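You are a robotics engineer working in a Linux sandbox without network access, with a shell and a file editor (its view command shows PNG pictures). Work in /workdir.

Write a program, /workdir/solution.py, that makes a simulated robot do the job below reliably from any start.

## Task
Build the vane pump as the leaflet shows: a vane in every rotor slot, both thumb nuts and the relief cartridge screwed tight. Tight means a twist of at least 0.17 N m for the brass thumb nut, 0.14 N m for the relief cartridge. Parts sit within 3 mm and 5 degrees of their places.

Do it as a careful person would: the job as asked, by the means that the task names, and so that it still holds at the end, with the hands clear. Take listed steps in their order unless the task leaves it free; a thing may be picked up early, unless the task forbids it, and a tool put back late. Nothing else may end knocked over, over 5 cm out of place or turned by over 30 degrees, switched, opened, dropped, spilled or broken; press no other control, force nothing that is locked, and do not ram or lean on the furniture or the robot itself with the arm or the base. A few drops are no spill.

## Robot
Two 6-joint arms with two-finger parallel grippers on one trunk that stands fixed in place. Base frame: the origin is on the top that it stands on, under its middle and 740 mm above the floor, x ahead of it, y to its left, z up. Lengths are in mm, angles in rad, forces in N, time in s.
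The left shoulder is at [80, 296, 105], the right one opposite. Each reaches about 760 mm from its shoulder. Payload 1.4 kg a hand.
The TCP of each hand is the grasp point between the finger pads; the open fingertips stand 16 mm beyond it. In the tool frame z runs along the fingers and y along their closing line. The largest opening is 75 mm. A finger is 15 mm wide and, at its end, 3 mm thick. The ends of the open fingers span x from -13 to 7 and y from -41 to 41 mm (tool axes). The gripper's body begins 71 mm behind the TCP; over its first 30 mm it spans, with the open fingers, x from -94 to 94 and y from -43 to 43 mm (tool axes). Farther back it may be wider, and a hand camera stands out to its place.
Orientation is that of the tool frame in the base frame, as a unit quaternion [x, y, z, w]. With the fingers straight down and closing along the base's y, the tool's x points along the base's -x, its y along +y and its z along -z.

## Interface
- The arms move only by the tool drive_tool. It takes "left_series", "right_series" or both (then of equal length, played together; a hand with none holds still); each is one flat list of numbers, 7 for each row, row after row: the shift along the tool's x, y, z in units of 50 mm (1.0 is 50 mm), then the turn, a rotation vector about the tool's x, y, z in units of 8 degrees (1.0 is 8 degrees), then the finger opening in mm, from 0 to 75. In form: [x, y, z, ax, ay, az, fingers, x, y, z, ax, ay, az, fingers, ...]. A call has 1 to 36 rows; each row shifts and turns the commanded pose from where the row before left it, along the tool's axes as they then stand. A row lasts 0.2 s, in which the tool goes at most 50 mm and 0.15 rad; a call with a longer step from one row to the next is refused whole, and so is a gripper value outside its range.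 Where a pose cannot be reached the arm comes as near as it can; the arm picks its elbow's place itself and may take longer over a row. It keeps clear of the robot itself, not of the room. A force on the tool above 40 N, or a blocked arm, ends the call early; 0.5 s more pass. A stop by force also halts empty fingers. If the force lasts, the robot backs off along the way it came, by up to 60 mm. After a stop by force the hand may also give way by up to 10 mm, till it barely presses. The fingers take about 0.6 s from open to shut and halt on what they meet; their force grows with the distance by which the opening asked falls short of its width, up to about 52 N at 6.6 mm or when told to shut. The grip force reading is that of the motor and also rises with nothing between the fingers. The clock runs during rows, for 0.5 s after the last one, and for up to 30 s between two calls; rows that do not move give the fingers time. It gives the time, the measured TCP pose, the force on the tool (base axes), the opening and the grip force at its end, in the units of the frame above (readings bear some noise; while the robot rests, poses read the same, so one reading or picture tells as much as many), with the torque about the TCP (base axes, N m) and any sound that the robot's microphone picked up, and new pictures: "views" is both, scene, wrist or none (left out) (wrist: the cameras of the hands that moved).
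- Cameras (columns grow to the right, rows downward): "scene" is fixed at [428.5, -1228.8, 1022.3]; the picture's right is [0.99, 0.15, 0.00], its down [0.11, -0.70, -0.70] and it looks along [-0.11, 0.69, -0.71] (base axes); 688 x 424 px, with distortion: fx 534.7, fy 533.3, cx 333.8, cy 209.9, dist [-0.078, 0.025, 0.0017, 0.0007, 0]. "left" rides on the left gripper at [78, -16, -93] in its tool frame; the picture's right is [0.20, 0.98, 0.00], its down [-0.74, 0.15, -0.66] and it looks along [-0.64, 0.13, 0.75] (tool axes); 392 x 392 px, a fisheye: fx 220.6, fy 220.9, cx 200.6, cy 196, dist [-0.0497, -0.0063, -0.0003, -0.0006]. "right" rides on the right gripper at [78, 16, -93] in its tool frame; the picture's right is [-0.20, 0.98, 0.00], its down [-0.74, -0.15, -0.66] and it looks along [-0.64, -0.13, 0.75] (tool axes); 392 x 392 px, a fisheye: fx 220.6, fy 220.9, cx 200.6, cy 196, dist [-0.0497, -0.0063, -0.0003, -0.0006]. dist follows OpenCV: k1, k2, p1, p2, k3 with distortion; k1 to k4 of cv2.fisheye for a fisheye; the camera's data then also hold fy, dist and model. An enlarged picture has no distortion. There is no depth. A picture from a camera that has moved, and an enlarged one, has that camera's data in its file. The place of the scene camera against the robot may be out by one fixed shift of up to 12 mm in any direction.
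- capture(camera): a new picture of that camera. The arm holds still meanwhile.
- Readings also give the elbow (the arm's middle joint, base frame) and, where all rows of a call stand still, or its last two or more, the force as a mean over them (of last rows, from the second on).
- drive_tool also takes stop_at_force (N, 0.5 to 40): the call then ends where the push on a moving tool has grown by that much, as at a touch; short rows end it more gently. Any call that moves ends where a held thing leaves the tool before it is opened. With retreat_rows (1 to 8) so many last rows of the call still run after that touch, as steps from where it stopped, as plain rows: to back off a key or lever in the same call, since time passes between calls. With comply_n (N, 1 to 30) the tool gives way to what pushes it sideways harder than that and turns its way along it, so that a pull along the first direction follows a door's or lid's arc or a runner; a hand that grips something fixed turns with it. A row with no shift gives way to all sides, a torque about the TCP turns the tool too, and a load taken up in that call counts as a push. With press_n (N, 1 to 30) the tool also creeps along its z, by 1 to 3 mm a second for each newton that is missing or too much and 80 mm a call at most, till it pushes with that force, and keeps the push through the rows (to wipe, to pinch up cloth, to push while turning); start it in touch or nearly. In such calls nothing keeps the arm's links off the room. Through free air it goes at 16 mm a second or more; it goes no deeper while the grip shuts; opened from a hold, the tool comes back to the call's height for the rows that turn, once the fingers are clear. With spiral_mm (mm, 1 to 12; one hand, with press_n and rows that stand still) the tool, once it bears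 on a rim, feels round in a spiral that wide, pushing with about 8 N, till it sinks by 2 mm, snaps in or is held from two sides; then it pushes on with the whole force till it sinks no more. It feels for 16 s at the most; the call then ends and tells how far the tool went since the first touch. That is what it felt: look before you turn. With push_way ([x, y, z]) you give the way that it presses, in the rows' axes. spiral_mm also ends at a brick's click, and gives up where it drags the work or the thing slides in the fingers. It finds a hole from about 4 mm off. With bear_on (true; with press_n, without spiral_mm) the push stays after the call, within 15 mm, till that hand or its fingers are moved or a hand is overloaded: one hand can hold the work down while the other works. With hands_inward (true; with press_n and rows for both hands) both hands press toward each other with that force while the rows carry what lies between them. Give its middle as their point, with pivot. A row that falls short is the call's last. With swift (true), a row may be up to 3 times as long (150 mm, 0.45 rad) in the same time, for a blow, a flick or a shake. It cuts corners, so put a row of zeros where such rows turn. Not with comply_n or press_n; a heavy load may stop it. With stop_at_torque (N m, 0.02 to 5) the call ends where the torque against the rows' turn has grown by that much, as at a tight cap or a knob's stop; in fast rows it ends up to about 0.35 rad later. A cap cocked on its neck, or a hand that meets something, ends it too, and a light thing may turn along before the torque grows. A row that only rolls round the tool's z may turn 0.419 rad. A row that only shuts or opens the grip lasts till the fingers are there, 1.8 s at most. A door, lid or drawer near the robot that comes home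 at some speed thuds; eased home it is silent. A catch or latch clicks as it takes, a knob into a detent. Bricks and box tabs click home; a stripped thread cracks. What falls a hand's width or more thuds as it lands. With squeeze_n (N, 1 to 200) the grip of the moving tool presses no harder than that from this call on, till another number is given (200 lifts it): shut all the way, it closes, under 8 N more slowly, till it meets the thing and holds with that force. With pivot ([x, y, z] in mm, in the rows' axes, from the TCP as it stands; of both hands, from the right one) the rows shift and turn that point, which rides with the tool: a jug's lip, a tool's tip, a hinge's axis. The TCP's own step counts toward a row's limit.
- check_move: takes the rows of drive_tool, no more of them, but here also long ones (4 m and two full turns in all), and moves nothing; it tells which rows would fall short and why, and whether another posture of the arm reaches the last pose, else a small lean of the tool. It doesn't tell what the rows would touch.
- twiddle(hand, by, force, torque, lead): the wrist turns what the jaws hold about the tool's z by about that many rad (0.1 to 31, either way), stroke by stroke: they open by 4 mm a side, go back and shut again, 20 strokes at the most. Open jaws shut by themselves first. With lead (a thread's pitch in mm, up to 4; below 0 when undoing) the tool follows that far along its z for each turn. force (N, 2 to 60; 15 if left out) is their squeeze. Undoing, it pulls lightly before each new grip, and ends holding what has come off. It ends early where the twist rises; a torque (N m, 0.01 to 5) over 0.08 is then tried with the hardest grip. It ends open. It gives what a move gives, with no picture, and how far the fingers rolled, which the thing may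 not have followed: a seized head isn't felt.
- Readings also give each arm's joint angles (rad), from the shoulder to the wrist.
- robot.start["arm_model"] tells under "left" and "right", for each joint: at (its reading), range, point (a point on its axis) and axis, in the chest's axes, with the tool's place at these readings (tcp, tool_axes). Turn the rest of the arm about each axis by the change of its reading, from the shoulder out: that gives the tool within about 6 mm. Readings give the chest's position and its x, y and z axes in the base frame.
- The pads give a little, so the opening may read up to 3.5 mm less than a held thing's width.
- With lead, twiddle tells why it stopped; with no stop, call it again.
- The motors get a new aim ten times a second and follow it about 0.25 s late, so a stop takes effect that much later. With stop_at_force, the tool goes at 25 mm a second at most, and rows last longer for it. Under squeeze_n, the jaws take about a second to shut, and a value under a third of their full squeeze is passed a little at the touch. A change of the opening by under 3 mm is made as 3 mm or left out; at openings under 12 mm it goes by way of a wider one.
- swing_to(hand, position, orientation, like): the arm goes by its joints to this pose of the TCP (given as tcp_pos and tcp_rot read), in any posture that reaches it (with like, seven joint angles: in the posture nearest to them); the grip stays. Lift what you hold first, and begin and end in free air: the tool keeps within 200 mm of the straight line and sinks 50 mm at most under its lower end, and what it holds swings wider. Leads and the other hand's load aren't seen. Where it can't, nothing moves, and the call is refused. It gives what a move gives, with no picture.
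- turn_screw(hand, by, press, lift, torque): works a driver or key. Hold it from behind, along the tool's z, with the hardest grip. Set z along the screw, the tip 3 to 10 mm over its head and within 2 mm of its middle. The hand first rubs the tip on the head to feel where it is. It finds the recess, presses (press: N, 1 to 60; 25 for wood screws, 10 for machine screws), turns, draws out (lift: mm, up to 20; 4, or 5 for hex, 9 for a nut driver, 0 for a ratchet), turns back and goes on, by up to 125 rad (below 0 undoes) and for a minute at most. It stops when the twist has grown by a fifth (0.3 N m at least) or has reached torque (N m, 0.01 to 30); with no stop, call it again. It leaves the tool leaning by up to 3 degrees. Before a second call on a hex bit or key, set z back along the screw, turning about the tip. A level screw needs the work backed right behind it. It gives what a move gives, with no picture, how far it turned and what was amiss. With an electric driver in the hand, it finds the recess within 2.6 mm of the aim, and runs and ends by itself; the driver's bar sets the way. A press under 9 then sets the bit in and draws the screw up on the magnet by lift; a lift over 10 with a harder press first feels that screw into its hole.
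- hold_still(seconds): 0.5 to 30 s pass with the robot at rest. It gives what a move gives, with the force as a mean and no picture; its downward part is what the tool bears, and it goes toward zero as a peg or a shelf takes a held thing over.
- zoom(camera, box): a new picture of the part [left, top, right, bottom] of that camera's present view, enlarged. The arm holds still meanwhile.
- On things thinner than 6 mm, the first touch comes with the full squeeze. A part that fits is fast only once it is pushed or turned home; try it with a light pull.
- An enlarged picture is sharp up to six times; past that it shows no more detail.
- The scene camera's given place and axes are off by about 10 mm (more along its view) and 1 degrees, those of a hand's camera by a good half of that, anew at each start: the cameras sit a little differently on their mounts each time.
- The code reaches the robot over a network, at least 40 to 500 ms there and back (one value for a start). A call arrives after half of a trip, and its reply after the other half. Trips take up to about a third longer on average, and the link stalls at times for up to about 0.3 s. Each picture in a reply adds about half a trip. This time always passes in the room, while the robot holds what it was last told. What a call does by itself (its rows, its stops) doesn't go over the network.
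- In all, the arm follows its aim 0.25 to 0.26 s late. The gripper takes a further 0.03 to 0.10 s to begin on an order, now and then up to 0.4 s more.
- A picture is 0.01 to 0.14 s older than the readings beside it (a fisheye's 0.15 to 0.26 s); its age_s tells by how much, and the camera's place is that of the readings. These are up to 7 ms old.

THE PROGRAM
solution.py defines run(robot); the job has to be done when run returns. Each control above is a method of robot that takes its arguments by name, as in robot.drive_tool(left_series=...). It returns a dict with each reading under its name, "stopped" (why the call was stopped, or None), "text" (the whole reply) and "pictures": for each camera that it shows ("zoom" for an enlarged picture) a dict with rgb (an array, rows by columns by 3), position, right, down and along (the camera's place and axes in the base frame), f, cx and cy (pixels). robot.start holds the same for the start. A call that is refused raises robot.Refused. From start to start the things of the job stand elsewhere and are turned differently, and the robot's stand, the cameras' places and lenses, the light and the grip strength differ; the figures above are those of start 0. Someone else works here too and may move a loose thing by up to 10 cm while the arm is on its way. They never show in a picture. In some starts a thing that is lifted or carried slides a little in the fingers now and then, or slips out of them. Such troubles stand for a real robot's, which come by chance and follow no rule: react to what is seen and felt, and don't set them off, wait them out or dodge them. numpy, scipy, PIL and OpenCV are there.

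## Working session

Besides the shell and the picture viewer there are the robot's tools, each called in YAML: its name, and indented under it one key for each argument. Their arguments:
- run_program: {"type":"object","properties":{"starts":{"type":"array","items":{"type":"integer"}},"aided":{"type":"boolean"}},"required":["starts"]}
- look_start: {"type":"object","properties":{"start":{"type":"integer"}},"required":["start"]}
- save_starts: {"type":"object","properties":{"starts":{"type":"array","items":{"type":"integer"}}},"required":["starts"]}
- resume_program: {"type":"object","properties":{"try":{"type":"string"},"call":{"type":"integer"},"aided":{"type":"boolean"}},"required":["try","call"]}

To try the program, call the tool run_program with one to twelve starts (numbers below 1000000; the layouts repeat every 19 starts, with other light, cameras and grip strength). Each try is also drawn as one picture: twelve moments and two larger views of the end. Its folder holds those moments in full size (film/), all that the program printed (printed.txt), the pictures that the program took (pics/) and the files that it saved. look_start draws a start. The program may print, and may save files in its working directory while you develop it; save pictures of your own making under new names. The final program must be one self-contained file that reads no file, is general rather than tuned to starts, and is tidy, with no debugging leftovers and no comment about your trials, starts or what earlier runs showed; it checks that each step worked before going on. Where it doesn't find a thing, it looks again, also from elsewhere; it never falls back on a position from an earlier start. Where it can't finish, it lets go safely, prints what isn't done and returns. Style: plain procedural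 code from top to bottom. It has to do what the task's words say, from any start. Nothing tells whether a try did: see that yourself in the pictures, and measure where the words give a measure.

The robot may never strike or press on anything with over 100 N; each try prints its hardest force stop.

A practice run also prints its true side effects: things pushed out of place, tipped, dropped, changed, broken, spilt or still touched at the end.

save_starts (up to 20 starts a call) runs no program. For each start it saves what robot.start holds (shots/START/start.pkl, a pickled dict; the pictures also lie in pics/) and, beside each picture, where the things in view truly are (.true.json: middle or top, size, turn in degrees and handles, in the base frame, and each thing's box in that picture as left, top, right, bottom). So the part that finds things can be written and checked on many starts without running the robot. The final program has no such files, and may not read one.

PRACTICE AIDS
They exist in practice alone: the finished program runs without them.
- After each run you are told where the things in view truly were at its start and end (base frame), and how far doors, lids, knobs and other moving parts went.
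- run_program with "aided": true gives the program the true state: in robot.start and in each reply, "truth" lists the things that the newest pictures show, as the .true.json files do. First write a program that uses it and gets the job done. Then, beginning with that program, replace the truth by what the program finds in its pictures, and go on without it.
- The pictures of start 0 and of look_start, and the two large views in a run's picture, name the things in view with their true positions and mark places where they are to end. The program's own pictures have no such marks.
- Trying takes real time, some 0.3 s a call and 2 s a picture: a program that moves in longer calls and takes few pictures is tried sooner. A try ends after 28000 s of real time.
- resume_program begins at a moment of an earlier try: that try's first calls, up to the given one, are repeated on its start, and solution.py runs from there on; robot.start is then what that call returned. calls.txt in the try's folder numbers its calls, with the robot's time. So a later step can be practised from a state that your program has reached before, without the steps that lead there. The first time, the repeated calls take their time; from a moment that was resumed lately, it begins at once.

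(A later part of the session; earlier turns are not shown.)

```bash
cd /workdir; cat src/h_*.py src/i_*.py
```

```text
# ---------------------------------------------------------------- taking hold and letting go
# A grasp holds G, the tool's pose in the frame of the thing, the thing's width there, and a price.

HOVER = 45.
TILTS = np.array([0, 10, -10, 20, -20, 28, -28, 35, -35, 40, -40, 44, -44]) * DEG


def opening_for(width, spare):
    return min(75., max(13., width + 2 * spare))


def grasps_of(kind, tilts=TILTS, makeshift=False):
    """Grasps, each with a price for being tilted or off the thing's middle line."""
    grips = kind.makeshift if makeshift else [(0, turn, kind.width) for turn in kind.turns]
    return [Record(G=shift(x, 0, kind.tip + 5.7 * abs(sin(tilt))) @ rot_z(turn) @ DOWN @ rot_y(tilt) @ shift(0, 0, -16),
                   price=0.3 * (tilt != 0) + abs(x) / 20 + abs(wrap(turn, PI)) * (kind.turns is FLANKS),
                   width=width, seat=None)
            for (x, turn, width), tilt in product(grips, tilts)]


def strain(arm, poses, least):
    """A price for the postures that these tool poses call for; None if a joint has less than least to spare."""
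    price = 0
    for T in poses:
        q = joints_for(arm, T) if T[2, 2] < -0.5 else [np.nan]
        spare = slack(arm, q)
        if spare < least:
            return None
        price = max(price, 0.1 * abs(q[5]) + 6 * max(0, 0.06 - spare) + max(0, 0.7 - q[2]) + 2 * (PI - tilt_of(T)))
    return price


def cheapest(arm, options, spare, but, least):
    """Yields those options in which the arm clears the table, and all else by least, the cheapest first.

    The fingers are open by spare on each side. With least below zero, a joint may be at its stop.
    """
    priced = [(strain(arm, option.poses, 0.012 if least > 0 else -0.008), option) for option in options]
    rooms = {width: room_for(arm, opening_for(width, spare), but, 0) for width in {option.width for option in options}}
    for price, option in sorted(((p + option.price, option) for p, option in priced if p is not None), key=lambda o: o[0]):
        free = np.min([gaps(arm, joints_for(arm, T), rooms[option.width]) for T in option.poses], axis=0)
        if free[0] > min(least, 0.3) and free[1:].min() > least:
            yield Record(price=price, G=option.G, width=option.width, seat=option.seat)


def takes(arm, thing, T, grasps):
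    """Yields the grasps by which the arm can take the thing when it is at T."""
    options = [Record(**vars(g), poses=[T @ g.G, T @ g.G @ shift(0, 0, -15), T @ g.G @ shift(0, 0, -HOVER),
                                        shift(0, 0, 14) @ T @ g.G]) for g in grasps]
    return cheapest(arm, options, 7, [thing, thing.holder], 3)


def puts(arm, thing, seats, rise, grasps, least=0.5):
    """Yields the grasps and seats for which the arm can lower the thing from rise onto the seat."""
    heights = [shift(0, 0, h) for h in np.linspace(thing.kind.drop, rise, 3)]
    options = [Record(G=g.G, price=g.price, width=g.width, seat=seat, poses=[H @ seat @ g.G for H in heights])
               for g, seat in product(grasps, seats)]
    return cheapest(arm, options, 4, [thing] + things_of(HOLDER) * (thing.kind is VANE), least)


def present_grasp(arm):
    return Record(G=inv(arm.held.in_hand), width=arm.held.gripped + 1, price=0)


def park(arm):
    """Draws the arm in and turns it away from the other."""
    for swing in (0.5, 0.9, 0.1, 1.3):
        q = tucked(arm.side * swing)
        if distance(q, true_joints(arm)) < 25:
            return
        if gaps(arm, q, room_for(arm)).min() > MARGIN and route(arm, q) is not None:
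            return travel(arm, q)


def pick(arm, thing, grasp):
    """Takes the thing by the grasp and lifts it."""
    name, G = thing.kind.name, grasp.G
    anchor(arm)
    travel(arm, joints_for(arm, thing.T @ G @ shift(0, 0, -HOVER)), opening_for(grasp.width, 7))
    before = thing.T
    sight_or_lose(arm, thing, 8 + thing.doubt)
    if norm((thing.T - before)[:2, 3]) > 9 and not any(takes(arm, thing, thing.T, [grasp])):
        raise Trouble('the %s lies otherwise than it seemed' % name)
    T = thing.T @ G
    line(arm, T @ shift(0, 0, -22), 12)
    line(arm, shift(0, 0, 2) @ T, 7, start=T @ shift(0, 0, -22))
    sight_or_lose(arm, thing, 4, 0.04)
    T = thing.T @ G
    miss = settle(arm, joints_for(arm, T), (0, 0, 14), (1.3, 0.9, 0.025, 0.025))
    if miss > 3:
        raise Trouble('the fingers did not get round the ' + name)
    set_grip(arm, 0, squeeze_n=200)
    in_hand = inv(hand_pose(arm)) @ thing.T
    note('picked', name, 'miss %.1f' % miss, twist(in_hand @ G), 'width', arm.width, world.reply[arm.name + '_gripper_force'])
    if abs(arm.width - grasp.width + 1) > min(2 + grasp.width / 12, 0.5 * grasp.width):
        thing.doubt = 15.
        raise Trouble('the fingers did not close on the ' + name)
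    arm.held, thing.gripped, thing.in_hand, thing.holder = thing, arm.width, shift(0, -in_hand[1, 3]) @ in_hand, None
    if thing.rest is None:
        line(arm, shift(0, 0, thing.kind.entry + 10) @ T, 5)
    else:
        line(arm, shift(0, 0, 14) @ T, 5)
        line(arm, shift(0, 0, 8) @ T @ shift(0, 0, -HOVER), 15)
    sight_held(arm)


def release(arm):
    """Notes that the held thing is no longer in the hand, and returns it."""
    thing, arm.held = arm.held, None
    thing.T, thing.in_hand = hand_pose(arm) @ thing.in_hand, None
    return thing


def lift(arm, rise):
    line(arm, tool_pose(arm, raised(arm, true_joints(arm), rise)), 8)


def let_go(arm, rise):
    """Opens the fingers a little and draws them up and away."""
    width = release(arm).gripped + 1
    send(arm, [arm.read + arm.bias])
    set_grip(arm, opening_for(width, 4))
    lift(arm, rise)


def height_over(arm, seat):
    return (hand_pose(arm) @ arm.held.in_hand)[2, 3] - seat[2, 3]


def dip(arm, depth):
    """Lowers the tool by the shoulder alone, which leaves it in line."""
    reach = norm((hand_pose(arm) - shift(*arm.base))[:2, 3]) - 20
    return nudge(arm, np.array([0, depth / reach, 0, 0, 0, 0]), rows=4)


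def dip_till_borne(arm, seat):
    for _ in range(6):
        before = height_over(arm, seat)
        dip(arm, 6)
        if before - height_over(arm, seat) < 2.5:
            return


def lower_to(arm, seat, height, step=5.):
    """Moves the held thing straight up or down to that height over its seat."""
    tool = seat @ inv(arm.held.in_hand)
    line(arm, shift(0, 0, height) @ tool, step, start=shift(0, 0, height_over(arm, seat)) @ tool)


def carry_over(arm, seat, height):
    arm.held.holder = None
    travel(arm, joints_for(arm, shift(0, 0, height) @ seat @ inv(arm.held.in_hand)))


def line_up(arm, seat, height, gap):
    """Brings the held thing to where a dip by gap leaves it so high over its seat."""
    T = shift(0, 0, height) @ seat @ inv(arm.held.in_hand)
    q = joints_for(arm, T)
    if slack(arm, q) < -0.015:
        raise Trouble('the seat of the %s is out of reach' % arm.held.kind.name)
    q[1] -= gap / (norm(T[:2, 3] - arm.base[:2]) - 20)
    if distance(q, true_joints(arm)) > 9:
        line(arm, tool_pose(arm, q), 5)
    return settle(arm, q, (arm.held.in_hand @ arm.held.kind.turned)[:3, 3], arm.held.kind.tolerance)


def sight_seat(arm, holder, S):
    """Measures anew where the place S of the holder's frame is."""
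    if not (sight_pump(arm) if holder is world.pump else sight_thing(arm, holder, 5)):
        raise Trouble('the %s does not show' % holder.kind.name)
    return holder.T @ S


def offer(arm, holder, S, entry):
    """Lines the held thing up over the holder's seat S and dips it past the height entry. Returns the seat."""
    arm.held.holder, arm.held.seat = holder, S
    for _ in range(4):
        sight_held(arm)
        seat, before = sight_seat(arm, holder, S), arm.read
        miss = line_up(arm, seat, entry, 3.5)
        note('lined', 'miss %.1f' % miss, twist(inv(seat) @ hand_pose(arm) @ arm.held.in_hand), 'moved %.1f' % distance(before, arm.read))
        if distance(before, arm.read) < 1.5:
            break
    dip(arm, height_over(arm, seat) - entry + 6)
    note('dipped', twist(inv(seat) @ hand_pose(arm) @ arm.held.in_hand), 'entry', entry, world.reply[arm.name + '_contact_force'])
    return seat


def insert(arm, holder, S, entry, depth):
    """Brings the held thing into its seat, from the height entry down to depth.

    Tells whether it has gone in. If not, it is lifted again.
    """
    seat, last = offer(arm, holder, S, entry), entry - 0.5
    while depth + 2.3 < (height := height_over(arm, seat)) < last - 1:
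        if entry - depth < 11:
            dip(arm, height - depth + 1.5)
        else:
            lower_to(arm, seat, max(height - 15, depth - 1.5))
        note('lowered', twist(inv(seat) @ hand_pose(arm) @ arm.held.in_hand), world.reply[arm.name + '_contact_force'])
        last = height
    if height > depth + 2.3:
        lower_to(arm, seat, entry + 9)
    return height <= depth + 2.3


def set_down(arm, seat):
    """Puts the held thing on the table, or a vane into a pocket of the holder."""
    thing = arm.held
    carry_over(arm, seat, 30)
    if thing.kind is VANE:
        holder = things_of(HOLDER)[0]
        S = inv(holder.T) @ seat
        if not any(insert(arm, holder, S, 8, 0) for _ in range(3)):
            raise Trouble('the vane does not go into a pocket')
    else:
        lower_to(arm, seat, 10, 8)
        dip_till_borne(arm, seat)
    note('set down', twist(inv(seat) @ hand_pose(arm) @ thing.in_hand))
    let_go(arm, 30)
    thing.rest, thing.doubt, thing.seen_by = seat[2, 3], 3., arm


def free_seats(arm, thing):
    """Yields, for each free place that is well within this arm's reach, the ways the thing may stand there."""
    if thing.kind is VANE:
        for holder, S in product(things_of(HOLDER), IN_POCKET):
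            if all(norm((holder.T @ S - vane.T)[:3, 3]) > 15 or vane is arm.held for vane in things_of(VANE)):
                yield [holder.T @ S, holder.T @ S @ rot_z(PI)]
        return
    planes = room_for(arm, but=[thing]).planes
    for r, a in product((300, 260, 340, 220, 380, 420), np.arange(80, -50, -10) * DEG):
        spot = np.r_[arm.base[:2] + r * np.array([cos(a), -arm.side * sin(a)]), thing.kind.rest]
        if (spot @ planes[:3] + planes[3]).reshape(-1, len(BEARINGS)).max(1)[1:].min() > thing.kind.radius + 25:
            yield [shift(*spot) @ rot_z(yaw) for yaw in np.arange(0, 2 * PI, PI / 4 if thing.kind.period < PI else PI / 8)]


def put_back(arm):
    """Sets the held thing down at a free place nearby."""
    thing, here = arm.held, hand_pose(arm)[:2, 3]
    for seats in sorted(free_seats(arm, thing), key=lambda seats: norm(seats[0][:2, 3] - here)):
        for put in puts(arm, thing, seats, 30, [present_grasp(arm)], -1):
            if route(arm, joints_for(arm, shift(0, 0, 30) @ put.seat @ put.G)) is not None:
                return set_down(arm, put.seat)
    raise Trouble('there is no place to put the %s down' % thing.kind.name)


# ---------------------------------------------------------------- fetching parts

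def loose(kind):
    return [thing for thing in things_of(kind) if not thing.fitted]


def make_way(arm):
    """Parks the other arm, and lets this one learn its errors if it hasn't yet."""
    park(other_arm(arm))
    if arm.doubt > 10:
        calibrate_arm(arm)


def look_for(kind):
    """The loose things of this kind. If none is known, it looks where a thing was last lost, and then all round."""
    for arm, all_round in product((world.main, world.helper), (False, True)):
        if not loose(kind):
            make_way(arm)
            if all_round:
                survey(arm, [kind])
            elif world.last_seen is not None and go_to_view(arm, world.last_seen, 330):
                spot_things(arm)
    if not loose(kind):
        raise Trouble('the %s is nowhere to be seen' % kind.name)
    return loose(kind)


def approach(arm, thing):
    """Makes sure where the thing and its neighbours are before the hand comes near. Tells whether it could."""
    if thing.seen_by is arm and thing.doubt < 4:
        return True
    make_way(arm)
    if not go_to_view(arm, thing.T[:3, 3], 230):
        return False
    if not sight_thing(arm, thing, 25 + thing.doubt, 0.2):
        if norm((hand_pose(arm) @ arm.mount - thing.T)[:3, 3]) > 370:
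            return False
        lose(thing)
        raise Trouble('the %s is not where it was' % thing.kind.name)
    for other in world.things[2:]:
        if other.doubt > 4 and other.holder is None and norm((other.T - thing.T)[:2, 3]) < 90 + other.kind.radius:
            sight_thing(arm, other, 15 + other.doubt, 0.2)
    return True


def onward_grasps(thing, holder, seats):
    """The grasps by which the main arm can bring the thing onto one of the holder's seats."""
    seats, grasps = [holder.T @ S for S in seats], grasps_of(thing.kind, (0,) if thing.kind is NUT else TILTS)
    return [put for grasp in grasps for put in islice(puts(world.main, thing, seats, thing.kind.entry + 12, [grasp]), 1)]


def plan_relay(mover, thing, onward, makeshift):
    """How the mover is to take the thing and set it down, so that the main arm can use one of the grasps onward."""
    grasps = list(islice(takes(mover, thing, thing.T, grasps_of(thing.kind, TILTS, makeshift)), 8))
    plans = []
    for seats in free_seats(world.main, thing) if grasps else ():
        for put in islice(puts(mover, thing, seats, 30, grasps, 8), 24):
            for take in islice(takes(world.main, thing, put.seat, onward), 1):
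                plans.append(Record(price=put.price + take.price + 0.6 * (mover is world.helper), mover=mover, put=put))
        if len(plans) > 20:
            break
    return min(plans, key=lambda plan: plan.price, default=None)


def relay(thing, onward):
    """Has one of the arms move the thing to where the main arm can take it by one of the grasps onward."""
    for makeshift in (False, True):
        for arm in world.arms:
            park(arm)
        plans = [plan_relay(mover, thing, onward, makeshift) for mover in world.arms]
        for mover in [plan.mover for plan in sorted(filter(None, plans), key=lambda plan: plan.price)]:
            approach(mover, thing.holder or thing)
            plan = plan_relay(mover, thing, onward, makeshift)
            if plan:
                note('relay', thing.kind.name, mover.name, 'tilt', 180 - tilt_of(plan.put.G) / DEG, plan.put.width, joints_for(mover, thing.T @ plan.put.G), plan.put.seat[:3, 3])
                pick(mover, thing, plan.put)
                set_down(mover, plan.put.seat)
                return make_way(world.main)
    if thing.seen_by is world.helper or not approach(world.helper, thing.holder or thing):
        raise Trouble('no arm can fetch the ' + thing.kind.name)


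def fetch(thing, holder, seats):
    """Gets the thing into the main hand, by a grasp that serves for one of the holder's seats."""
    arm = world.main
    make_way(arm)
    onward = onward_grasps(thing, holder, seats)
    for _ in range(4):
        if thing.seen_by is not world.helper or any(takes(arm, thing, thing.T, onward)):
            approach(arm, thing.holder or thing)
        for take in takes(arm, thing, thing.T, onward):
            note('plan', thing.kind.name, 'tilt', 180 - tilt_of(take.G) / DEG, joints_for(arm, thing.T @ take.G), joints_for(arm, take.seat @ take.G))
            make_way(arm)
            return pick(arm, thing, take)
        relay(thing, onward)
    raise Trouble('the %s does not come within reach' % thing.kind.name)


# ---------------------------------------------------------------- fitting parts

def fitted(kind):
    return [thing for thing in things_of(kind) if thing.fitted]


def fitted_at(kind, S):
    return next((thing for thing in fitted(kind) if norm((thing.seat - S)[:2, 3]) < 5), None)


def height_on_seat(thing):
    """Measures how high over its seat the thing sits. It is lost if it isn't there."""
    arm, kind = world.main, thing.kind
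    seat = sight_seat(arm, thing.holder, thing.seat)
    view = look(arm, np.r_[points_of(thing, 4), points_of(thing, 4) + kind.entry * UP])
    starts = [shift(0, 0, h) @ seat @ spin for h in np.arange(0, kind.entry + 2, 2.5) for spin in kind.spins]
    found = best_fit([(view, kind.shape, screens_for(arm, thing))], starts, (0.5, 0.5, 2, 0.02, 0.02, 0.03))
    note('seated ' + kind.name, arm, view, found, seat)
    if found.score < 0.28 or kind is VANE and not vane_shows(view, found.T):
        lose(thing)
        raise Trouble('the %s is not on its seat' % kind.name)
    thing.T, thing.rest = found.T, None
    return (inv(seat) @ found.T)[2, 3]


def leave_on_seat():
    """Lets the held thing go and checks that it sits on its seat. If it sits too high, it counts as loose."""
    thing = world.main.held
    let_go(world.main, 22 + thing.kind.entry / 2)
    thing.kind, thing.seat = thing.kind.upright or thing.kind, thing.seat @ thing.kind.turned
    height = height_on_seat(thing)
    if height > 2.5 + thing.kind.drop * (thing.kind.tight > 0):
        thing.holder = None
        raise Trouble('the %s has stuck %.0f mm over its seat' % (thing.kind.name, height))
    thing.fitted = True


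def fit_part(thing, holder, seats):
    """Fetches the thing and puts it on one of the holder's seats."""
    arm, kind = world.main, thing.kind
    seats = [S @ inv(kind.turned) for S in seats]
    fetch(thing, holder, seats)
    for _ in range(6):
        put = next(puts(arm, thing, [holder.T @ S for S in seats], kind.entry + 12, [present_grasp(arm)], -1), None)
        if put is None:
            raise Trouble('the %s cannot be fitted as it sits in the fingers' % kind.name)
        S = min(seats, key=lambda S: norm(holder.T @ S - put.seat))
        carry_over(arm, put.seat, kind.entry + 12)
        if insert(arm, holder, S, kind.entry, kind.drop):
            return leave_on_seat()
        if kind is ROTOR:  # its square bore fits the shaft only at every second slot
            seats = [S @ rot_z(a) for a in (-PI / 4, PI / 4)]
    raise Trouble('the %s does not go into its place' % kind.name)


def stack(kind, height):
    """Puts a part on the pump at that height, over the studs or the shaft."""
    if not fitted(kind):
        fit_part(look_for(kind)[0], world.pump, [shift(0, 0, height) @ rot_z(a) for a in np.arange(0, 6, kind.period)])


def loose_vanes():
    """The vanes that are still to be fitted."""
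    if not loose(VANE):
        holder = look_for(HOLDER)[0]
        holder.doubt = max(holder.doubt, 5)
        for arm in (world.main, world.helper):
            if not loose(VANE) and approach(arm, holder):
                count_vanes(arm, holder)
    if not loose(VANE):
        raise Trouble('no more vanes are to be seen')
    return loose(VANE)


def fit_vane(number):
    """Puts a vane into one of the rotor's empty slots, so that the others stay easy to fill."""
    if len(fitted(VANE)) >= number:
        return
    rotor, vanes = fitted(ROTOR)[0], loose_vanes()
    slots = [[S, S @ rot_z(PI)] for S in IN_SLOT if not fitted_at(VANE, S)]
    make_way(world.main)
    onward = [onward_grasps(vanes[0], rotor, seats) for seats in slots]
    best = [[next(takes(world.main, vane, vane.T, grasps), None) for grasps in onward] for vane in vanes]
    prices = np.array([[take.price if take else 99 for take in row] for row in best])
    i, j = min(zip(*linear_sum_assignment(prices)), key=lambda pair: prices[pair])
    fit_part(vanes[i], rotor, slots[j])
```

```bash
cd /workdir; cat src/j_*.py src/k_*.py; cat dev/t21.py dev/truth.py dev/show.py
```

```text
# ---------------------------------------------------------------- screwing
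# The hand stands upright over the thing and turns it in strokes; its yaw falls as it tightens.

def hand_at(thing, yaw, sink=0.):
    G = grasps_of(thing.kind, (0,))[0].G if thing.in_hand is None else inv(thing.in_hand)
    return shift(*thing.T[:3, 3] - sink * UP) @ rot_z(yaw) @ G


def stroke_yaws(arm, thing):
    """The yaws of the longest stroke for which the open hand has room."""
    room = room_for(arm, opening_for(thing.kind.width, 7), [thing], 0)
    best, run = [], []
    for yaw in np.arange(4 * PI, 0, -0.12):
        q = joints_for(arm, hand_at(thing, yaw))
        run = run + [yaw] if slack(arm, q) > 0.03 and gaps(arm, q, room).min() > 2 else []
        best = max(best, run, key=len)
    if len(best) < 10:
        raise Trouble('the hand has no room to turn the ' + thing.kind.name)
    return np.array(best)


def turn_through(arm, thing, yaws, sink=0., **options):
    return follow(arm, [joints_for(arm, hand_at(thing, yaw, sink)) for yaw in yaws], **options)


def yaws_passed(arm, thing, yaws):
    now = yaw_of(hand_pose(arm) @ inv(hand_at(thing, 0)))
    return int(abs(wrap(yaws - now)).argmin())


def run_down(arm, thing, yaws):
    """Makes a stroke. Tells whether the thing came to bear."""
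    try:
        turn_through(arm, thing, yaws, 1.5, stop_at_torque=0.1)
    except Trouble as trouble:
        note('stroke stopped', trouble, world.reply[arm.name + '_ft_torque'])
        return True
    note('stroke', world.reply[arm.name + '_ft_torque'], world.reply[arm.name + '_contact_force'])
    return world.reply[arm.name + '_ft_torque'][2] > 0.2


def open_round(arm, thing):
    send(arm, [arm.read + arm.bias])
    set_grip(arm, opening_for(thing.kind.width, 7))
    anchor(arm)


def turn_back(arm, thing, yaws, first):
    """Turns the open hand to the yaw number first, and centres it on the thing."""
    now = yaws_passed(arm, thing, yaws)
    turn_through(arm, thing, [*yaws[first:now][::-1], *yaws[now:first], yaws[first], yaws[first]])
    sight_or_lose(arm, thing, 4)
    settle(arm, joints_for(arm, hand_at(thing, yaws[first])), (0, 0, 14), (1.5, 1.3, 0.035, 0.2), 4)


def close_on(arm, thing, squeeze):
    send(arm, [arm.aim], 0, squeeze_n=squeeze)
    if abs(arm.width - thing.kind.width + 1) > 3:
        raise Trouble('the fingers did not close on the ' + thing.kind.name)


def twist_felt(arm, thing, yaw):
    return turn_through(arm, thing, [yaw] * 2)[arm.name + '_ft_torque'][2]


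def tighten(arm, thing, yaw):
    """Turns on by small steps with the hardest grip. Returns the twist that was reached, less the joint's friction."""
    friction = min(np.mean([twist_felt(arm, thing, yaw - step) for step in (0.04, 0.07, 0.1)]), 0.1)
    close_on(arm, thing, 200)
    felt, most = [], 0
    for step in np.arange(0.13, 0.9, 0.035):
        felt.append(twist_felt(arm, thing, yaw - step) - friction)
        most = max(most, sum(felt[-3:]) / 3)
        if most > 2 * thing.kind.tight:
            break
    note('tighten', friction, np.array(felt))
    return most


def screw_home(arm, thing, yaws):
    """With the open hand round the thing, runs it down and tightens it."""
    rolls = [abs(joints_for(arm, hand_at(thing, yaw))[5] - 0.4) for yaw in yaws[:-8]]
    easy, bears = int(np.argmin(rolls)), False
    for _ in range(int(60 / np.ptp(yaws)) + 4):
        turn_back(arm, thing, yaws, easy if bears else 0)
        if bears:
            tight, bears = tighten(arm, thing, yaws[easy]) > 1.4 * thing.kind.tight, False
        else:
            close_on(arm, thing, 30)
            tight, bears = False, run_down(arm, thing, yaws[1:])
        open_round(arm, thing)
        if tight:
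            return
    raise Trouble('the %s does not get tight' % thing.kind.name)


def screw_tight(thing):
    """Screws a thing that stands on its thread down to its seat."""
    arm = world.main
    make_way(arm)
    thing.T = thing.holder.T @ thing.seat
    yaws = stroke_yaws(arm, thing)
    travel(arm, joints_for(arm, hand_at(thing, yaws[0], -35)), opening_for(thing.kind.width, 7))
    height_on_seat(thing)
    line(arm, hand_at(thing, yaws[0]), 6)
    screw_home(arm, thing, yaws)
    lift(arm, 30)
    if height_on_seat(thing) > 2.5:
        raise Trouble('the %s has not gone all the way down' % thing.kind.name)


def start_nut(S):
    """Sets a nut on its stud and turns it till a pull shows that the thread has caught."""
    arm, pump = world.main, world.pump
    nut = min(look_for(NUT), key=lambda nut: norm(nut.T[:3, 3] - arm.base))
    fetch(nut, pump, [S @ rot_z(a) for a in NUT.turns])
    for _ in range(4):
        nut.T = pump.T @ S
        yaws = stroke_yaws(arm, nut)
        start = S @ rot_z(yaws[0] - yaw_of(pump.T))
        carry_over(arm, pump.T @ start, NUT.entry + 12)
        seat = offer(arm, pump, start, NUT.entry)
        nut.T = shift(0, 0, height_over(arm, seat)) @ seat
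        turn_through(arm, nut, yaws[1:], 1.5)
        before = height_over(arm, seat)
        dip(arm, -7)
        note('pulled', before, height_over(arm, seat))
        if height_over(arm, seat) < before + 2.5 and holds(arm):
            return leave_on_seat()
        lift(arm, 10)
    raise Trouble('the thread of the thumb nut does not catch')


def fit_nut(x):
    S = shift(x, 0, COVER_TOP)
    if not fitted_at(NUT, S):
        start_nut(S)
    screw_tight(fitted_at(NUT, S))


def fit_cartridge():
    if not fitted(CARTRIDGE):
        seats = [shift(PORT_X, 0, PORT_FOOT) @ rot_z(k * PI / 8) for k in range(16)]
        fit_part(look_for(CARTRIDGE)[0], world.pump, seats)
    screw_tight(fitted(CARTRIDGE)[0])


# ---------------------------------------------------------------- the job

def look_round():
    """Finds the pump, chooses the arm that builds it, and finds the parts."""
    if not world.things:
        find_pump_and_leaflet()
    world.main, world.helper = sorted(world.arms, key=lambda arm: norm(arm.base - world.pump.T[:3, 3]))
    make_way(world.main)
    sight_leaflet(world.main)
    kinds = [kind for kind, *_ in SOUGHT]
    for arm in (world.main, world.helper):
        if any(map(missing, kinds)):
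            make_way(arm)
            survey(arm, kinds)


def free_hand(arm):
    """After trouble: empties the hand without dropping anything, and draws it clear."""
    anchor(arm)
    thing = arm.held
    if thing is None:
        if arm.grip == 0:
            set_grip(arm, arm.width + 14)
        if hand_pose(arm)[2, 3] < 140:
            lift(arm, 35)
        return
    if thing.holder is not None and holds(arm):
        seat = thing.holder.T @ thing.seat
        lower_to(arm, seat, thing.kind.entry + 12)
        if height_over(arm, seat) > thing.kind.entry + 4:
            thing.holder = None
    if thing.holder is not None and thing.holder.kind is not HOLDER:
        leave_on_seat()
    elif holds(arm):
        put_back(arm)
    else:
        lose(release(arm))
        lift(arm, 35)


def attempt(step, *arguments):
    """Does a step, and does it again after trouble. Tells whether it worked."""
    for again in range(7):
        try:
            for arm in world.arms if again else ():
                free_hand(arm)
            step(*arguments)
            return True
        except (Trouble, world.robot.Refused, ValueError) as trouble:
            note('TROUBLE', trouble)
            print('Trouble: %s.' % trouble)
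    return False


def withdraw():
    for arm in world.arms:
        free_hand(arm)
    for arm in world.arms:
        park(arm)


STEPS = [('getting the arms ready', ready_arms), ('finding the parts', look_round),
         ('port plate', stack, PLATE, BODY_TOP), ('rotor', stack, ROTOR, PLATE_TOP), ('cam ring', stack, RING, PLATE_TOP),
         *[('vane %d' % number, fit_vane, number) for number in range(1, 9)], ('cover', stack, COVER, RING_TOP),
         ('first thumb nut', fit_nut, -STUD_X), ('second thumb nut', fit_nut, STUD_X), ('relief cartridge', fit_cartridge)]


def run(robot):
    prepare(robot)
    to_do = list(STEPS)
    while to_do and attempt(*to_do[0][1:]):
        to_do.pop(0)
    attempt(withdraw)
    print('Not done: %s.' % ', '.join(name for name, *_ in to_do) if to_do else 'The pump is built.')
exec(open('/workdir/dev/dv.py').read())
exec(open('/workdir/dev/truth.py').read())
PL=pickle.load(open('/workdir/dev/pl.pkl','rb'))
PL[7]=(pose((322,-180,0),(0,0,-45*DEG)),pose((523,-108,0),(0,0,-36*DEG)))
PL[16]=PL[11]
def tl(G): return round(180-tilt_of(G)/DEG)
KN={k.name:k for k,*_ in SOUGHT}
def setup(n):
    st=pickle.load(open(f'/workdir/shots/{n}/start.pkl','rb'))
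    world.things=[];world.belief=np.zeros(21);world.arms=[new_arm('left',1,st),new_arm('right',-1,st)];take_reading(st)
    for a in world.arms: a.read=a.aim=tucked(a.side*.5);a.play*=0
    P=levelled(PL[n][0]);world.pump=new_thing(PUMP,P,0);world.leaflet=new_thing(LEAFLET,levelled(PL[n][1]),10)
    world.main,world.helper=sorted(world.arms,key=lambda a:norm(a.base-P[:3,3]))
    for name,x,y,yaw in true_list(n):
        if name=='vane': continue
        k=KN[name];T=pose((x,y,k.rest),(0,0,yaw*DEG))
        if k is LYING_CARTRIDGE: T=T@rot_z(PI)@shift(12)
        t=new_thing(k,T,1)
        if k is HOLDER:
            for S in IN_POCKET:
                v=new_thing(VANE,T@S,0);v.holder,v.seat=t,S
def go(thing,holder,seats,out):
    arm=world.main
    seats=[S@inv(thing.kind.turned) for S in seats]
    onward=onward_grasps(thing,holder,seats)
    c=next(takes(arm,thing,thing.T,onward),None);nm=thing.kind.name.split()[-1][:4]
    if c is None:
        for ms in (False,True):
            r=min(filter(None,[plan_relay(m,thing,onward,ms) for m in world.arms]),key=lambda p:p.price,default=None)
            if r: break
        if r is None: out.append(nm+':NONE%s'%thing.T[:2,3]);thing.fitted=True;return
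        c=next(takes(arm,thing,r.put.seat,onward))
        out.append('%s:%s%s%d>%d'%(nm,r.mover.name[0].upper(),'*w%d*'%r.put.width if ms else '',tl(r.put.G),tl(c.G)))
    else: out.append('%s:%d'%(nm if thing.kind is not VANE else 'v',tl(c.G)))
    S=inv(holder.T)@c.seat@thing.kind.turned
    thing.kind=thing.kind.upright or thing.kind
    thing.T=holder.T@S;thing.fitted=True;thing.doubt=0;thing.holder=holder;thing.seat=S
    if thing.kind.tight:
        try: out[-1]+='(%.1f)'%np.ptp(stroke_yaws(arm,thing))
        except Trouble: out[-1]+='(NOROOM)'
if __name__=='__main__':
  for n in ([int(a) for a in sys.argv[1:]] or sorted(PL)):
    setup(n);t0=time.time();out=[];pump=world.pump
    for k,h in ((PLATE,BODY_TOP),(ROTOR,PLATE_TOP),(RING,PLATE_TOP)):
        go(loose(k)[0],pump,[shift(0,0,h)@rot_z(a) for a in np.arange(0,6,k.period)],out)
    rotor=things_of(ROTOR)[0]
    while loose(VANE):
        vanes=loose(VANE);slots=[[S,S@rot_z(PI)] for S in IN_SLOT if not any(v.holder is rotor and norm((v.seat-S)[:2,3])<5 for v in fitted(VANE))]
        onward=[onward_grasps(vanes[0],rotor,s) for s in slots]
        best=[[next(takes(world.main,v,v.T,g),None) for g in onward] for v in vanes]
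        prices=np.array([[t.price if t else 99 for t in row] for row in best])
        i,j=min(zip(*linear_sum_assignment(prices)),key=lambda p:prices[p])
        go(vanes[i],rotor,slots[j],out)
    go(loose(COVER)[0],pump,[shift(0,0,RING_TOP)@rot_z(a) for a in (0,PI)],out)
    for x,t in zip((-40,40),loose(NUT)): go(t,pump,[shift(x,0,COVER_TOP)@rot_z(a*PI/6) for a in range(12)],out)
    go(loose(CARTRIDGE)[0],pump,[shift(PORT_X,0,PORT_FOOT)@rot_z(a*PI/8) for a in range(16)],out)
    print(n,' '.join(out),'%.0fs'%(time.time()-t0),flush=True)
EXTRA={0:[('vane holder',503.5,-397,-51)],3:[('vane holder',514,-435,-66)],6:[('brass thumb nut',120,-177,120)],8:[('slotted rotor',87,124,128)],9:[('vane holder',212,-285,-76)],
11:[('vane holder',170,67,-165)],13:[('brass thumb nut',532,-437,130)],16:[('vane holder',157,29,-128)],18:[('vane holder',487,-428,-47)]}
NAMES={'plate':'port plate','rotor':'rotor','cam ring':'cam ring','pump vane':'vane','vane holder':'vane holder','cover':'cover','nut':'thumb nut','relief':'relief cartridge','cartridge holder':'cartridge holder'}
def true_list(n):
    n%=19;out=[(t['name'],*t['centre'][:2],t['yaw']) for t in things(n) if 'centre' in t]+EXTRA.get(n,[])
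    out=[([v for k,v in NAMES.items() if k in o[0]]+[None])[:1]+list(o[1:]) for o in out]
    if not any(o[0]=='cartridge holder' for o in out):
        out.append(['cartridge holder',*{1:(365,-425),2:(365,-425),9:(365,-425),10:(365,-425),11:(170,-134),16:(170,-134),6:(0,0)}.get(n,(629,-325)),0])
    return [o for o in out if o[0]]
# usage: show.py run n1 n2 ... : draws kept views with the fitted shape
exec(open('/workdir/dev/dv.py').read())
from PIL import Image
K={k.n:k for k in kept(sys.argv[1])};ims=[]
for a in sys.argv[2:]:
    k=K[int(a.rstrip('r'))];name=k.tag.replace('held ','').replace('seated ','').replace('? ','')
    kind={'pump':PUMP,'cartridge holder':BLOCK}.get(name) or KINDS.get(name)
    items=[]
    if kind is not None and not a.endswith('r'):
        if name=='relief cartridge' and not (k.tag.startswith('seated') or k.T[2,3]>16 and not k.tag.startswith('held')): kind=LYING_CARTRIDGE
        items=[(kind.shape,k.T)]
    im=draw(k.view,items,[placed(k.hand,fingers_shape(k.width))],up=440/max(k.view.rgb.shape))
    cv2.putText(im,'%d %s %.2f'%(k.n,k.tag,getattr(k,'score',0)),(3,14),0,.5,(255,255,0),1)
    p=np.zeros((440,440,3),np.uint8);p[:im.shape[0],:im.shape[1]]=im[:440,:440];ims.append(p)
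c=min(4,len(ims));ims+=[ims[0]*0]*(-len(ims)%c)
Image.fromarray(np.vstack([np.hstack(ims[i:i+c]) for i in range(0,len(ims),c)])).save('/workdir/v/show.png')
```

```bash
cd /workdir; grep -v "? \|wide\|CHECKP" runs/023_start4/log.txt | cut -c1-190 | sed -n '20,175p'
```

```text
 138.2 #35 pump r f400 score 0.55 len 2955 [-0.62  0.3  -0.59 -0.25  0.29  0.12]
 142.5 lined miss 1.0 [-0.29  0.01 53.42  0.01 -0.    0.  ] moved 21.8
 142.5 #36 held port plate r f576 score 0.54 len 3240 [-0.03  0.03  0.15  0.01  0.    0.02]
 142.5 #37 pump r f401 score 0.54 len 2917 [-0.26 -0.1  -0.19 -0.15  0.17  0.13]
 144.5 lined miss 0.8 [-0.27  0.28 54.17  0.01 -0.01  0.  ] moved 1.9
 144.5 #38 held port plate r f575 score 0.54 len 3235 [ 0.02 -0.02 -0.14  0.02  0.01  0.  ]
 144.5 #39 pump r f402 score 0.54 len 2945 [-0.78  0.68 -0.61 -0.08  0.31  0.12]
 144.5 lined miss 0.9 [ 0.03 -0.4  54.44  0.01 -0.01  0.  ] moved 0.0
 146.9 dipped [-0.1  -0.73 44.01 -0.03  0.01  0.  ] entry 51.599999999999994 [-3.3, -1.0, -3.0]
 148.5 lowered [ 0.18  0.02 23.75 -0.01  0.    0.  ] [2.2, -0.3, 0.4]
 149.9 lowered [-0.61  0.49  6.7  -0.    0.    0.  ] [-0.3, -2.2, -0.2]
 151.2 lowered [-0.16  0.05  0.82 -0.   -0.    0.  ] [-1.3, -0.7, 2.2]
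 155.0 #40 pump r f394 score 0.55 len 4585 [-0.03  0.35 -0.44 -0.16  0.14  0.04]
 155.0 #41 seated port plate r f504 score 0.49 len 2311 [-0.89  0.18  0.78 -0.34  0.43  0.22]
 155.0 STEP 3 stack ['rotor', 52.0]
 162.7 #42 rotor r f793 score 0.57 len 2894 [-2.16  1.75  2.39  0.89  0.23  0.35]
 162.7 plan rotor tilt 0.0 [ 0.92  0.11  2.12  0.91  0.01 -0.22] [ 0.41  0.23  1.77  1.15  0.   -0.03]
 166.9 #43 rotor r f1087 score 0.55 len 4824 [ 0.55 -0.18 -0.05 -0.24 -0.1  -0.27]
 170.1 #44 rotor r f1056 score 0.58 len 5476 [-0.02  0.38 -0.26  0.15 -0.02  0.14]
 173.2 picked rotor miss 0.4 [ 0.47  0.24  0.04 -0.   -0.    0.  ] width 41.3 56.6
 176.1 #45 held rotor r f1006 score 0.57 len 5178 [-0.23 -0.08  0.01 -0.15  0.12  0.01]
 183.9 #46 held rotor r f1006 score 0.56 len 5178 [-0.02 -0.02  0.   -0.02  0.01 -0.01]
 183.9 #47 pump r f382 score 0.55 len 4975 [-1.6   1.53 -0.87  0.03  0.22 -0.17]
 188.2 lined miss 0.7 [ 0.36 -0.02 26.2   0.   -0.02 -0.  ] moved 23.5
 188.2 #48 held rotor r f1006 score 0.57 len 5179 [-0.   -0.01  0.   -0.   -0.   -0.  ]
 188.2 #49 pump r f370 score 0.56 len 4791 [-0.41  0.2  -0.49 -0.18  0.22 -0.01]
 192.5 lined miss 1.0 [ 0.31  0.64 25.35  0.   -0.02  0.01] moved 2.8
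 192.5 #50 held rotor r f1006 score 0.57 len 5179 [-0.    0.    0.    0.    0.01  0.  ]
 192.5 #51 pump r f369 score 0.56 len 4780 [-0.52  0.51 -0.51 -0.17  0.17 -0.  ]
 192.5 lined miss 0.6 [ 0.21  0.29 25.37  0.   -0.02  0.01] moved 0.0
 194.9 dipped [-0.05  0.21 20.85 -0.01 -0.    0.01] entry 22.200000000000003 [-4.6, -3.0, 0.4]
 196.3 TROUBLE the right arm finds no free way
 196.3     travel:174 < carry_over:154 < fit_part:148 < stack:159 < attempt:49
 206.9 set down [-1.76  2.19  9.43  0.   -0.    0.  ]
 210.4 plan rotor tilt 0.0 [ 0.52  0.63  1.36  1.15  0.   -0.12] [ 0.42  0.22  1.77  1.15  0.   -0.02]
 214.5 #52 rotor r f1006 score 0.56 len 4238 [  0.08   0.27 -11.39  -0.09   0.74   2.7 ]
 217.9 #53 rotor r f1061 score 0.56 len 5471 [-0.01  0.18 -0.57 -0.05 -0.06 -0.17]
 224.2 picked rotor miss 0.7 [ 0.69 -0.16  0.28 -0.    0.    0.  ] width 41.3 56.6
 227.0 #54 held rotor r f1006 score 0.56 len 5158 [ 0.2   0.13  0.1   0.01  0.06 -0.01]
 230.8 #55 held rotor r f1006 score 0.55 len 5159 [-0.03  0.01 -0.    0.03  0.05  0.02]
 230.8 #56 pump r f382 score 0.55 len 4919 [-0.77 -0.04 -0.63 -0.22  0.19 -0.15]
 234.2 lined miss 0.7 [ 0.23 -0.14 25.55 -0.   -0.01  0.  ] moved 16.7
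 234.2 #57 held rotor r f1006 score 0.56 len 5159 [ 0.01  0.   -0.    0.   -0.01 -0.  ]
 234.2 #58 pump r f371 score 0.56 len 4788 [-0.66  0.05 -0.49 -0.22  0.23  0.03]
 234.2 lined miss 0.7 [ 0.06 -0.08 25.41 -0.   -0.01 -0.  ] moved 0.0
 236.5 dipped [ 0.19  0.38 21.19 -0.01  0.   -0.  ] entry 22.200000000000003 [-3.9, -1.9, 0.5]
 247.5 #59 held rotor r f1006 score 0.58 len 5158 [ 0.    0.01 -0.01  0.    0.    0.01]
 247.5 #60 pump r f333 score 0.49 len 5093 [-0.68  0.01 -0.44 -0.09  0.22 -0.05]
 249.9 lined miss 0.7 [ 0.54 -0.03 24.73 -0.   -0.01  0.  ] moved 22.1
 249.9 #61 held rotor r f1006 score 0.58 len 5159 [-0.01 -0.    0.01 -0.    0.01  0.  ]
 249.9 #62 pump r f321 score 0.48 len 5040 [-0.84  0.68  0.52 -0.1   0.33  0.14]
 254.0 lined miss 0.9 [ 0.25  0.03 24.08 -0.01 -0.01  0.  ] moved 3.0
 254.0 #63 held rotor r f1006 score 0.59 len 5159 [-0. -0.  0. -0.  0. -0.]
 254.0 #64 pump r f320 score 0.49 len 4904 [-0.43  0.65 -0.31 -0.09  0.2  -0.04]
 254.0 lined miss 0.7 [ 0.29  0.27 24.91 -0.   -0.01  0.  ] moved 0.0
 256.6 dipped [-1.02  0.61 15.94  0.01  0.02  0.  ] entry 22.200000000000003 [-3.0, -1.2, -1.6]
 258.2 lowered [-0.66 -0.02  0.38 -0.    0.01  0.  ] [1.6, 2.0, 2.4]
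 261.9 #65 pump r f337 score 0.49 len 4993 [-1.43  0.79 -0.13  0.02  0.31  0.21]
 261.9 #66 seated rotor r f939 score 0.58 len 4379 [-0.09 -0.37  0.07 -0.05 -0.01 -0.09]
 261.9 STEP 4 stack ['cam ring', 52.0]
 267.9 #67 cam ring r f549 score 0.57 len 2402 [-1.48 11.1  -2.46  0.05  0.65  1.31]
 267.9 plan cam ring tilt 0.0 [ 0.42  0.9   0.95  1.3  -0.    0.46] [ 0.3   0.15  1.86  1.13  0.   -0.88]
 272.4 #68 cam ring r f594 score 0.53 len 3071 [ 0.72  0.69 -0.24  0.23  0.07  0.14]
 275.8 #69 cam ring r f531 score 0.48 len 3402 [-0.27 -0.39  1.05 -0.07  0.01 -0.15]
 280.4 picked cam ring miss 0.8 [ 0.58  0.09 -0.25  0.   -0.01  0.  ] width 59.5 56.9
 283.4 #70 held cam ring r f518 score 0.52 len 3288 [ 1.29  0.21 -0.28  0.07 -0.22 -0.02]
 289.4 #71 held cam ring r f522 score 0.51 len 3317 [-0.02 -0.03  0.05 -0.15 -0.02 -0.01]
 289.4 #72 pump r f453 score 0.55 len 2932 [ 0.2  -1.15 -0.93 -0.27  0.08  0.34]
 294.7 lined miss 0.9 [ 0.27  0.24 46.33  0.01 -0.01  0.  ] moved 18.5
 294.7 #73 held cam ring r f522 score 0.50 len 3317 [-0.01 -0.    0.01 -0.02  0.01 -0.  ]
 294.7 #74 pump r f437 score 0.55 len 3021 [-0.42 -0.22 -0.79 -0.23  0.23 -0.09]
 298.8 lined miss 0.7 [-0.27  0.25 46.67  0.01 -0.01  0.  ] moved 3.2
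 298.8 #75 held cam ring r f522 score 0.51 len 3317 [-0.    0.   -0.    0.    0.01  0.  ]
 298.8 #76 pump r f439 score 0.55 len 2994 [-0.12 -0.38 -0.73 -0.22  0.16  0.03]
 300.7 lined miss 0.7 [ 0.24 -0.08 46.43  0.01 -0.01  0.  ] moved 2.4
 300.7 #77 held cam ring r f522 score 0.49 len 3317 [ 0.01 -0.01  0.   -0.01 -0.01 -0.01]
 300.7 #78 pump r f438 score 0.55 len 3026 [-0.44  0.07 -0.75 -0.1   0.19 -0.06]
 305.7 lined miss 0.6 [-0.29  0.07 46.68  0.01 -0.01  0.01] moved 2.0
 307.1 dipped [-0.32 -0.04 37.55 -0.02  0.01  0.01] entry 43.599999999999994 [-0.8, -0.7, -4.1]
 308.7 lowered [ 0.21 -0.68 16.31 -0.02  0.01 -0.  ] [2.5, 0.0, -2.2]
 310.4 lowered [-0.04 -0.21  0.89 -0.01  0.    0.  ] [2.1, -1.1, 1.2]
 314.9 #79 pump r f438 score 0.55 len 4111 [ 0.13 -0.48 -1.23 -0.26  0.1  -0.02]
 314.9 #80 seated cam ring r f485 score 0.51 len 2518 [-0.53 -0.03  1.43 -0.69  0.62  0.3 ]
 314.9 STEP 5 fit_vane [1]
 319.6 #81 vane holder r f363 score 0.59 len 1850 [ 1.3  -2.16 -1.1   0.47  0.26  1.53]
 319.6 red 1.31 139.0 106.0 91.0
 319.6 red 0.92 49.0 53.0 47.0
 319.6 red 1.32 170.0 129.0 109.0
 319.6 red 1.32 136.0 103.0 88.0
 319.6 red 1.32 156.0 118.0 101.0
 319.6 red 1.44 154.0 107.0 86.0
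 319.6 red 1.66 136.0 82.0 60.0
 319.6 red 1.70 119.0 70.0 47.0
 319.6 plan vane tilt 0.0 [-0.15  0.33  1.81  1.01 -0.01  0.42] [ 0.35  0.27  1.7   1.18 -0.   -0.34]
 325.7 #82 vane r f1462 score 0.56 len 597 [-0.32 -0.08  1.03  0.05  0.17 -0.2 ]
 328.6 #83 vane r f1462 score 0.53 len 880 [ 0.8  -0.1   0.11  0.01 -0.56 -0.13]
 330.9 picked vane miss 0.6 [ 0.22 -0.06  0.39 -0.    0.    0.  ] width 2.9 57.3
 333.8 #84 held vane r f1462 score 0.55 len 681 [-0.59 -0.15 -0.7  -0.25  0.38  0.5 ]
 337.2 #85 held vane r f1462 score 0.46 len 675 [ 0.04  0.05  0.01  0.17 -0.08  0.07]
 337.2 #86 rotor r f1135 score 0.70 len 4611 [-0.42 -0.96  0.38  0.1  -0.02 -0.12]
 341.3 lined miss 0.4 [-0.37 -0.07 27.21 -0.    0.01  0.  ] moved 20.2
 341.3 #87 held vane r f1462 score 0.45 len 665 [-0.02  0.01 -0.03  0.01 -0.01  0.01]
 341.3 #88 rotor r f1089 score 0.68 len 4623 [ 0.45  0.84  0.67 -0.01  0.01 -0.05]
 343.2 lined miss 0.8 [-0.51 -0.14 26.71 -0.01  0.01  0.01] moved 1.6
 343.2 #89 held vane r f1462 score 0.47 len 665 [ 0.06 -0.01  0.11  0.02  0.03 -0.01]
 343.2 #90 rotor r f1087 score 0.68 len 4633 [ 0.2  -0.02 -0.14  0.03 -0.01  0.01]
 343.2 lined miss 0.5 [-0.29 -0.03 26.96 -0.01  0.01  0.01] moved 0.0
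 345.5 dipped [ 1.32  0.55 15.26  0.01 -0.03  0.01] entry 24.0 [-5.8, -2.3, -2.2]
 348.9 #91 rotor r f1193 score 0.72 len 4639 [-0.63 -0.16 -0.35 -0.11 -0.04 -0.09]
 348.9 #92 seated vane r f1462 score 0.62 len 358 [ 0.51  0.25 -0.38  0.16  0.24  0.04]
 348.9 red 1.49 161.0 108.0 83.0
 348.9 STEP 6 fit_vane [2]
 348.9 plan vane tilt 0.0 [-0.2   0.53  1.52  1.1  -0.01  0.47] [ 0.38  0.16  1.83  1.16  0.   -0.38]
 356.7 #93 vane r f1462 score 0.56 len 590 [-0.4  -0.47  0.58  0.01  0.18  0.18]
 359.7 #94 vane r f1462 score 0.52 len 765 [ 0.28  0.27 -0.02  0.   -0.31 -0.27]
 364.1 picked vane miss 0.6 [-0.11 -0.18  0.37  0.   -0.    0.  ] width 2.9 56.5
 367.1 #95 held vane r f1462 score 0.52 len 673 [-0.   -0.04  0.53 -0.11  0.17  0.27]
 370.9 #96 held vane r f1462 score 0.43 len 728 [ 0.18 -0.02  0.28  0.09  0.05  0.07]
 370.9 #97 rotor r f1311 score 0.63 len 3602 [ 0.18 -0.08  0.18  0.13 -0.01  0.16]
 376.1 lined miss 0.9 [-0.64 -0.29 26.92 -0.    0.02  0.  ] moved 24.6
 376.1 #98 held vane r f1462 score 0.42 len 746 [ 0.04 -0.04  0.08 -0.08  0.04  0.04]
 376.1 #99 rotor r f1267 score 0.62 len 3214 [ 0.39  0.98  0.47  0.18 -0.13 -0.1 ]
 377.8 lined miss 0.8 [-0.31  0.09 27.12 -0.    0.02  0.  ] moved 2.3
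 377.8 #100 held vane r f1462 score 0.43 len 746 [ 0.08  0.01  0.15  0.04  0.05 -0.02]
 377.8 #101 rotor r f1269 score 0.61 len 3222 [-0.13 -0.62 -0.16 -0.11  0.04  0.18]
 377.8 lined miss 0.7 [ 0.1  -0.43 27.44 -0.    0.02  0.  ] moved 0.0
 379.9 dipped [ 0.99 -0.03 17.64  0.01 -0.02  0.  ] entry 24.0 [-0.7, -0.3, 0.0]
 381.4 lowered [ 1.98  0.35 12.37  0.02 -0.04  0.  ] [-1.6, -1.4, 1.2]
 385.0 #102 rotor r f1365 score 0.64 len 4004 [-0.97  0.11  0.34 -0.02  0.11 -0.12]
 385.0 #103 seated vane r f1462 score 0.61 len 366 [ 0.75  0.19 -0.36  0.58  0.73 -0.11]
 385.0 red 1.53 165.0 108.0 84.0
 385.0 STEP 7 fit_vane [3]
 385.0 plan vane tilt 0.0 [-0.11  0.46  1.62  1.06 -0.01  0.38] [0.45 0.16 1.82 1.17 0.   0.34]
 391.9 #104 vane r f1462 score 0.54 len 613 [-0.24 -0.85  2.14  0.06  1.08 -0.03]
 394.8 #105 vane r f1462 score 0.50 len 948 [ 1.22  0.71 -0.42 -0.1  -1.52 -0.35]
 397.1 picked vane miss 0.8 [-0.48  0.17 -0.33 -0.01  0.01  0.  ] width 2.9 57.0
 399.9 #106 held vane r f1462 score 0.53 len 609 [-0.7  -0.17 -0.7   0.45  0.57  0.53]
 403.5 #107 held vane r f1462 score 0.43 len 593 [-0.17  0.06 -0.31  0.02 -0.14  0.1 ]
 403.5 #108 rotor r f1279 score 0.60 len 3251 [ 0.39  0.21 -0.59  0.07  0.18 -0.05]
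 407.5 lined miss 0.3 [-0.09 -0.07 27.51  0.    0.01 -0.  ] moved 20.1
 407.5 #109 held vane r f1462 score 0.47 len 585 [0.05 0.02 0.08 0.07 0.02 0.09]
 407.5 #110 rotor r f1264 score 0.62 len 3104 [ 0.57  0.08  0.4  -0.08 -0.21  0.11]
 409.3 lined miss 0.9 [-0.7   0.15 27.59  0.    0.01 -0.01] moved 1.7
 409.3 #111 held vane r f1462 score 0.48 len 559 [-0.15  0.02 -0.23 -0.07 -0.04  0.06]
 409.3 #112 rotor r f1262 score 0.62 len 3200 [-0.01  0.02  0.72  0.01 -0.04 -0.04]
 411.0 lined miss 0.9 [ 0.06 -0.1  26.72  0.    0.01 -0.01] moved 1.6
 411.0 #113 held vane r f1462 score 0.47 len 584 [ 0.15 -0.01  0.25  0.08  0.06 -0.04]
 411.0 #114 rotor r f1264 score 0.63 len 3084 [ 0.37 -0.14 -0.51 -0.04 -0.02 -0.15]
 413.9 lined miss 0.4 [-0.33  0.13 27.17  0.    0.01 -0.  ] moved 1.8
 415.3 dipped [ 0.77 -0.22 17.45 -0.01 -0.03 -0.  ] entry 24.0 [-3.0, -1.2, 0.7]
 416.7 lowered [ 1.29 -0.39 12.73 -0.02 -0.04 -0.  ] [-2.2, -0.5, 0.7]
 420.3 #115 rotor r f1342 score 0.60 len 3895 [-1.18  0.09  0.34  0.03  0.12  0.08]
 420.3 #116 seated vane r f1462 score 0.62 len 368 [ 0.34  0.15 -0.27  0.06  0.15  0.71]
 420.3 red 1.76 158.0 90.0 61.0
 420.3 STEP 8 fit_vane [4]
 420.3 plan vane tilt 0.0 [-0.29  0.6   1.4   1.14 -0.01  0.56] [0.48 0.27 1.69 1.19 0.   0.31]
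```

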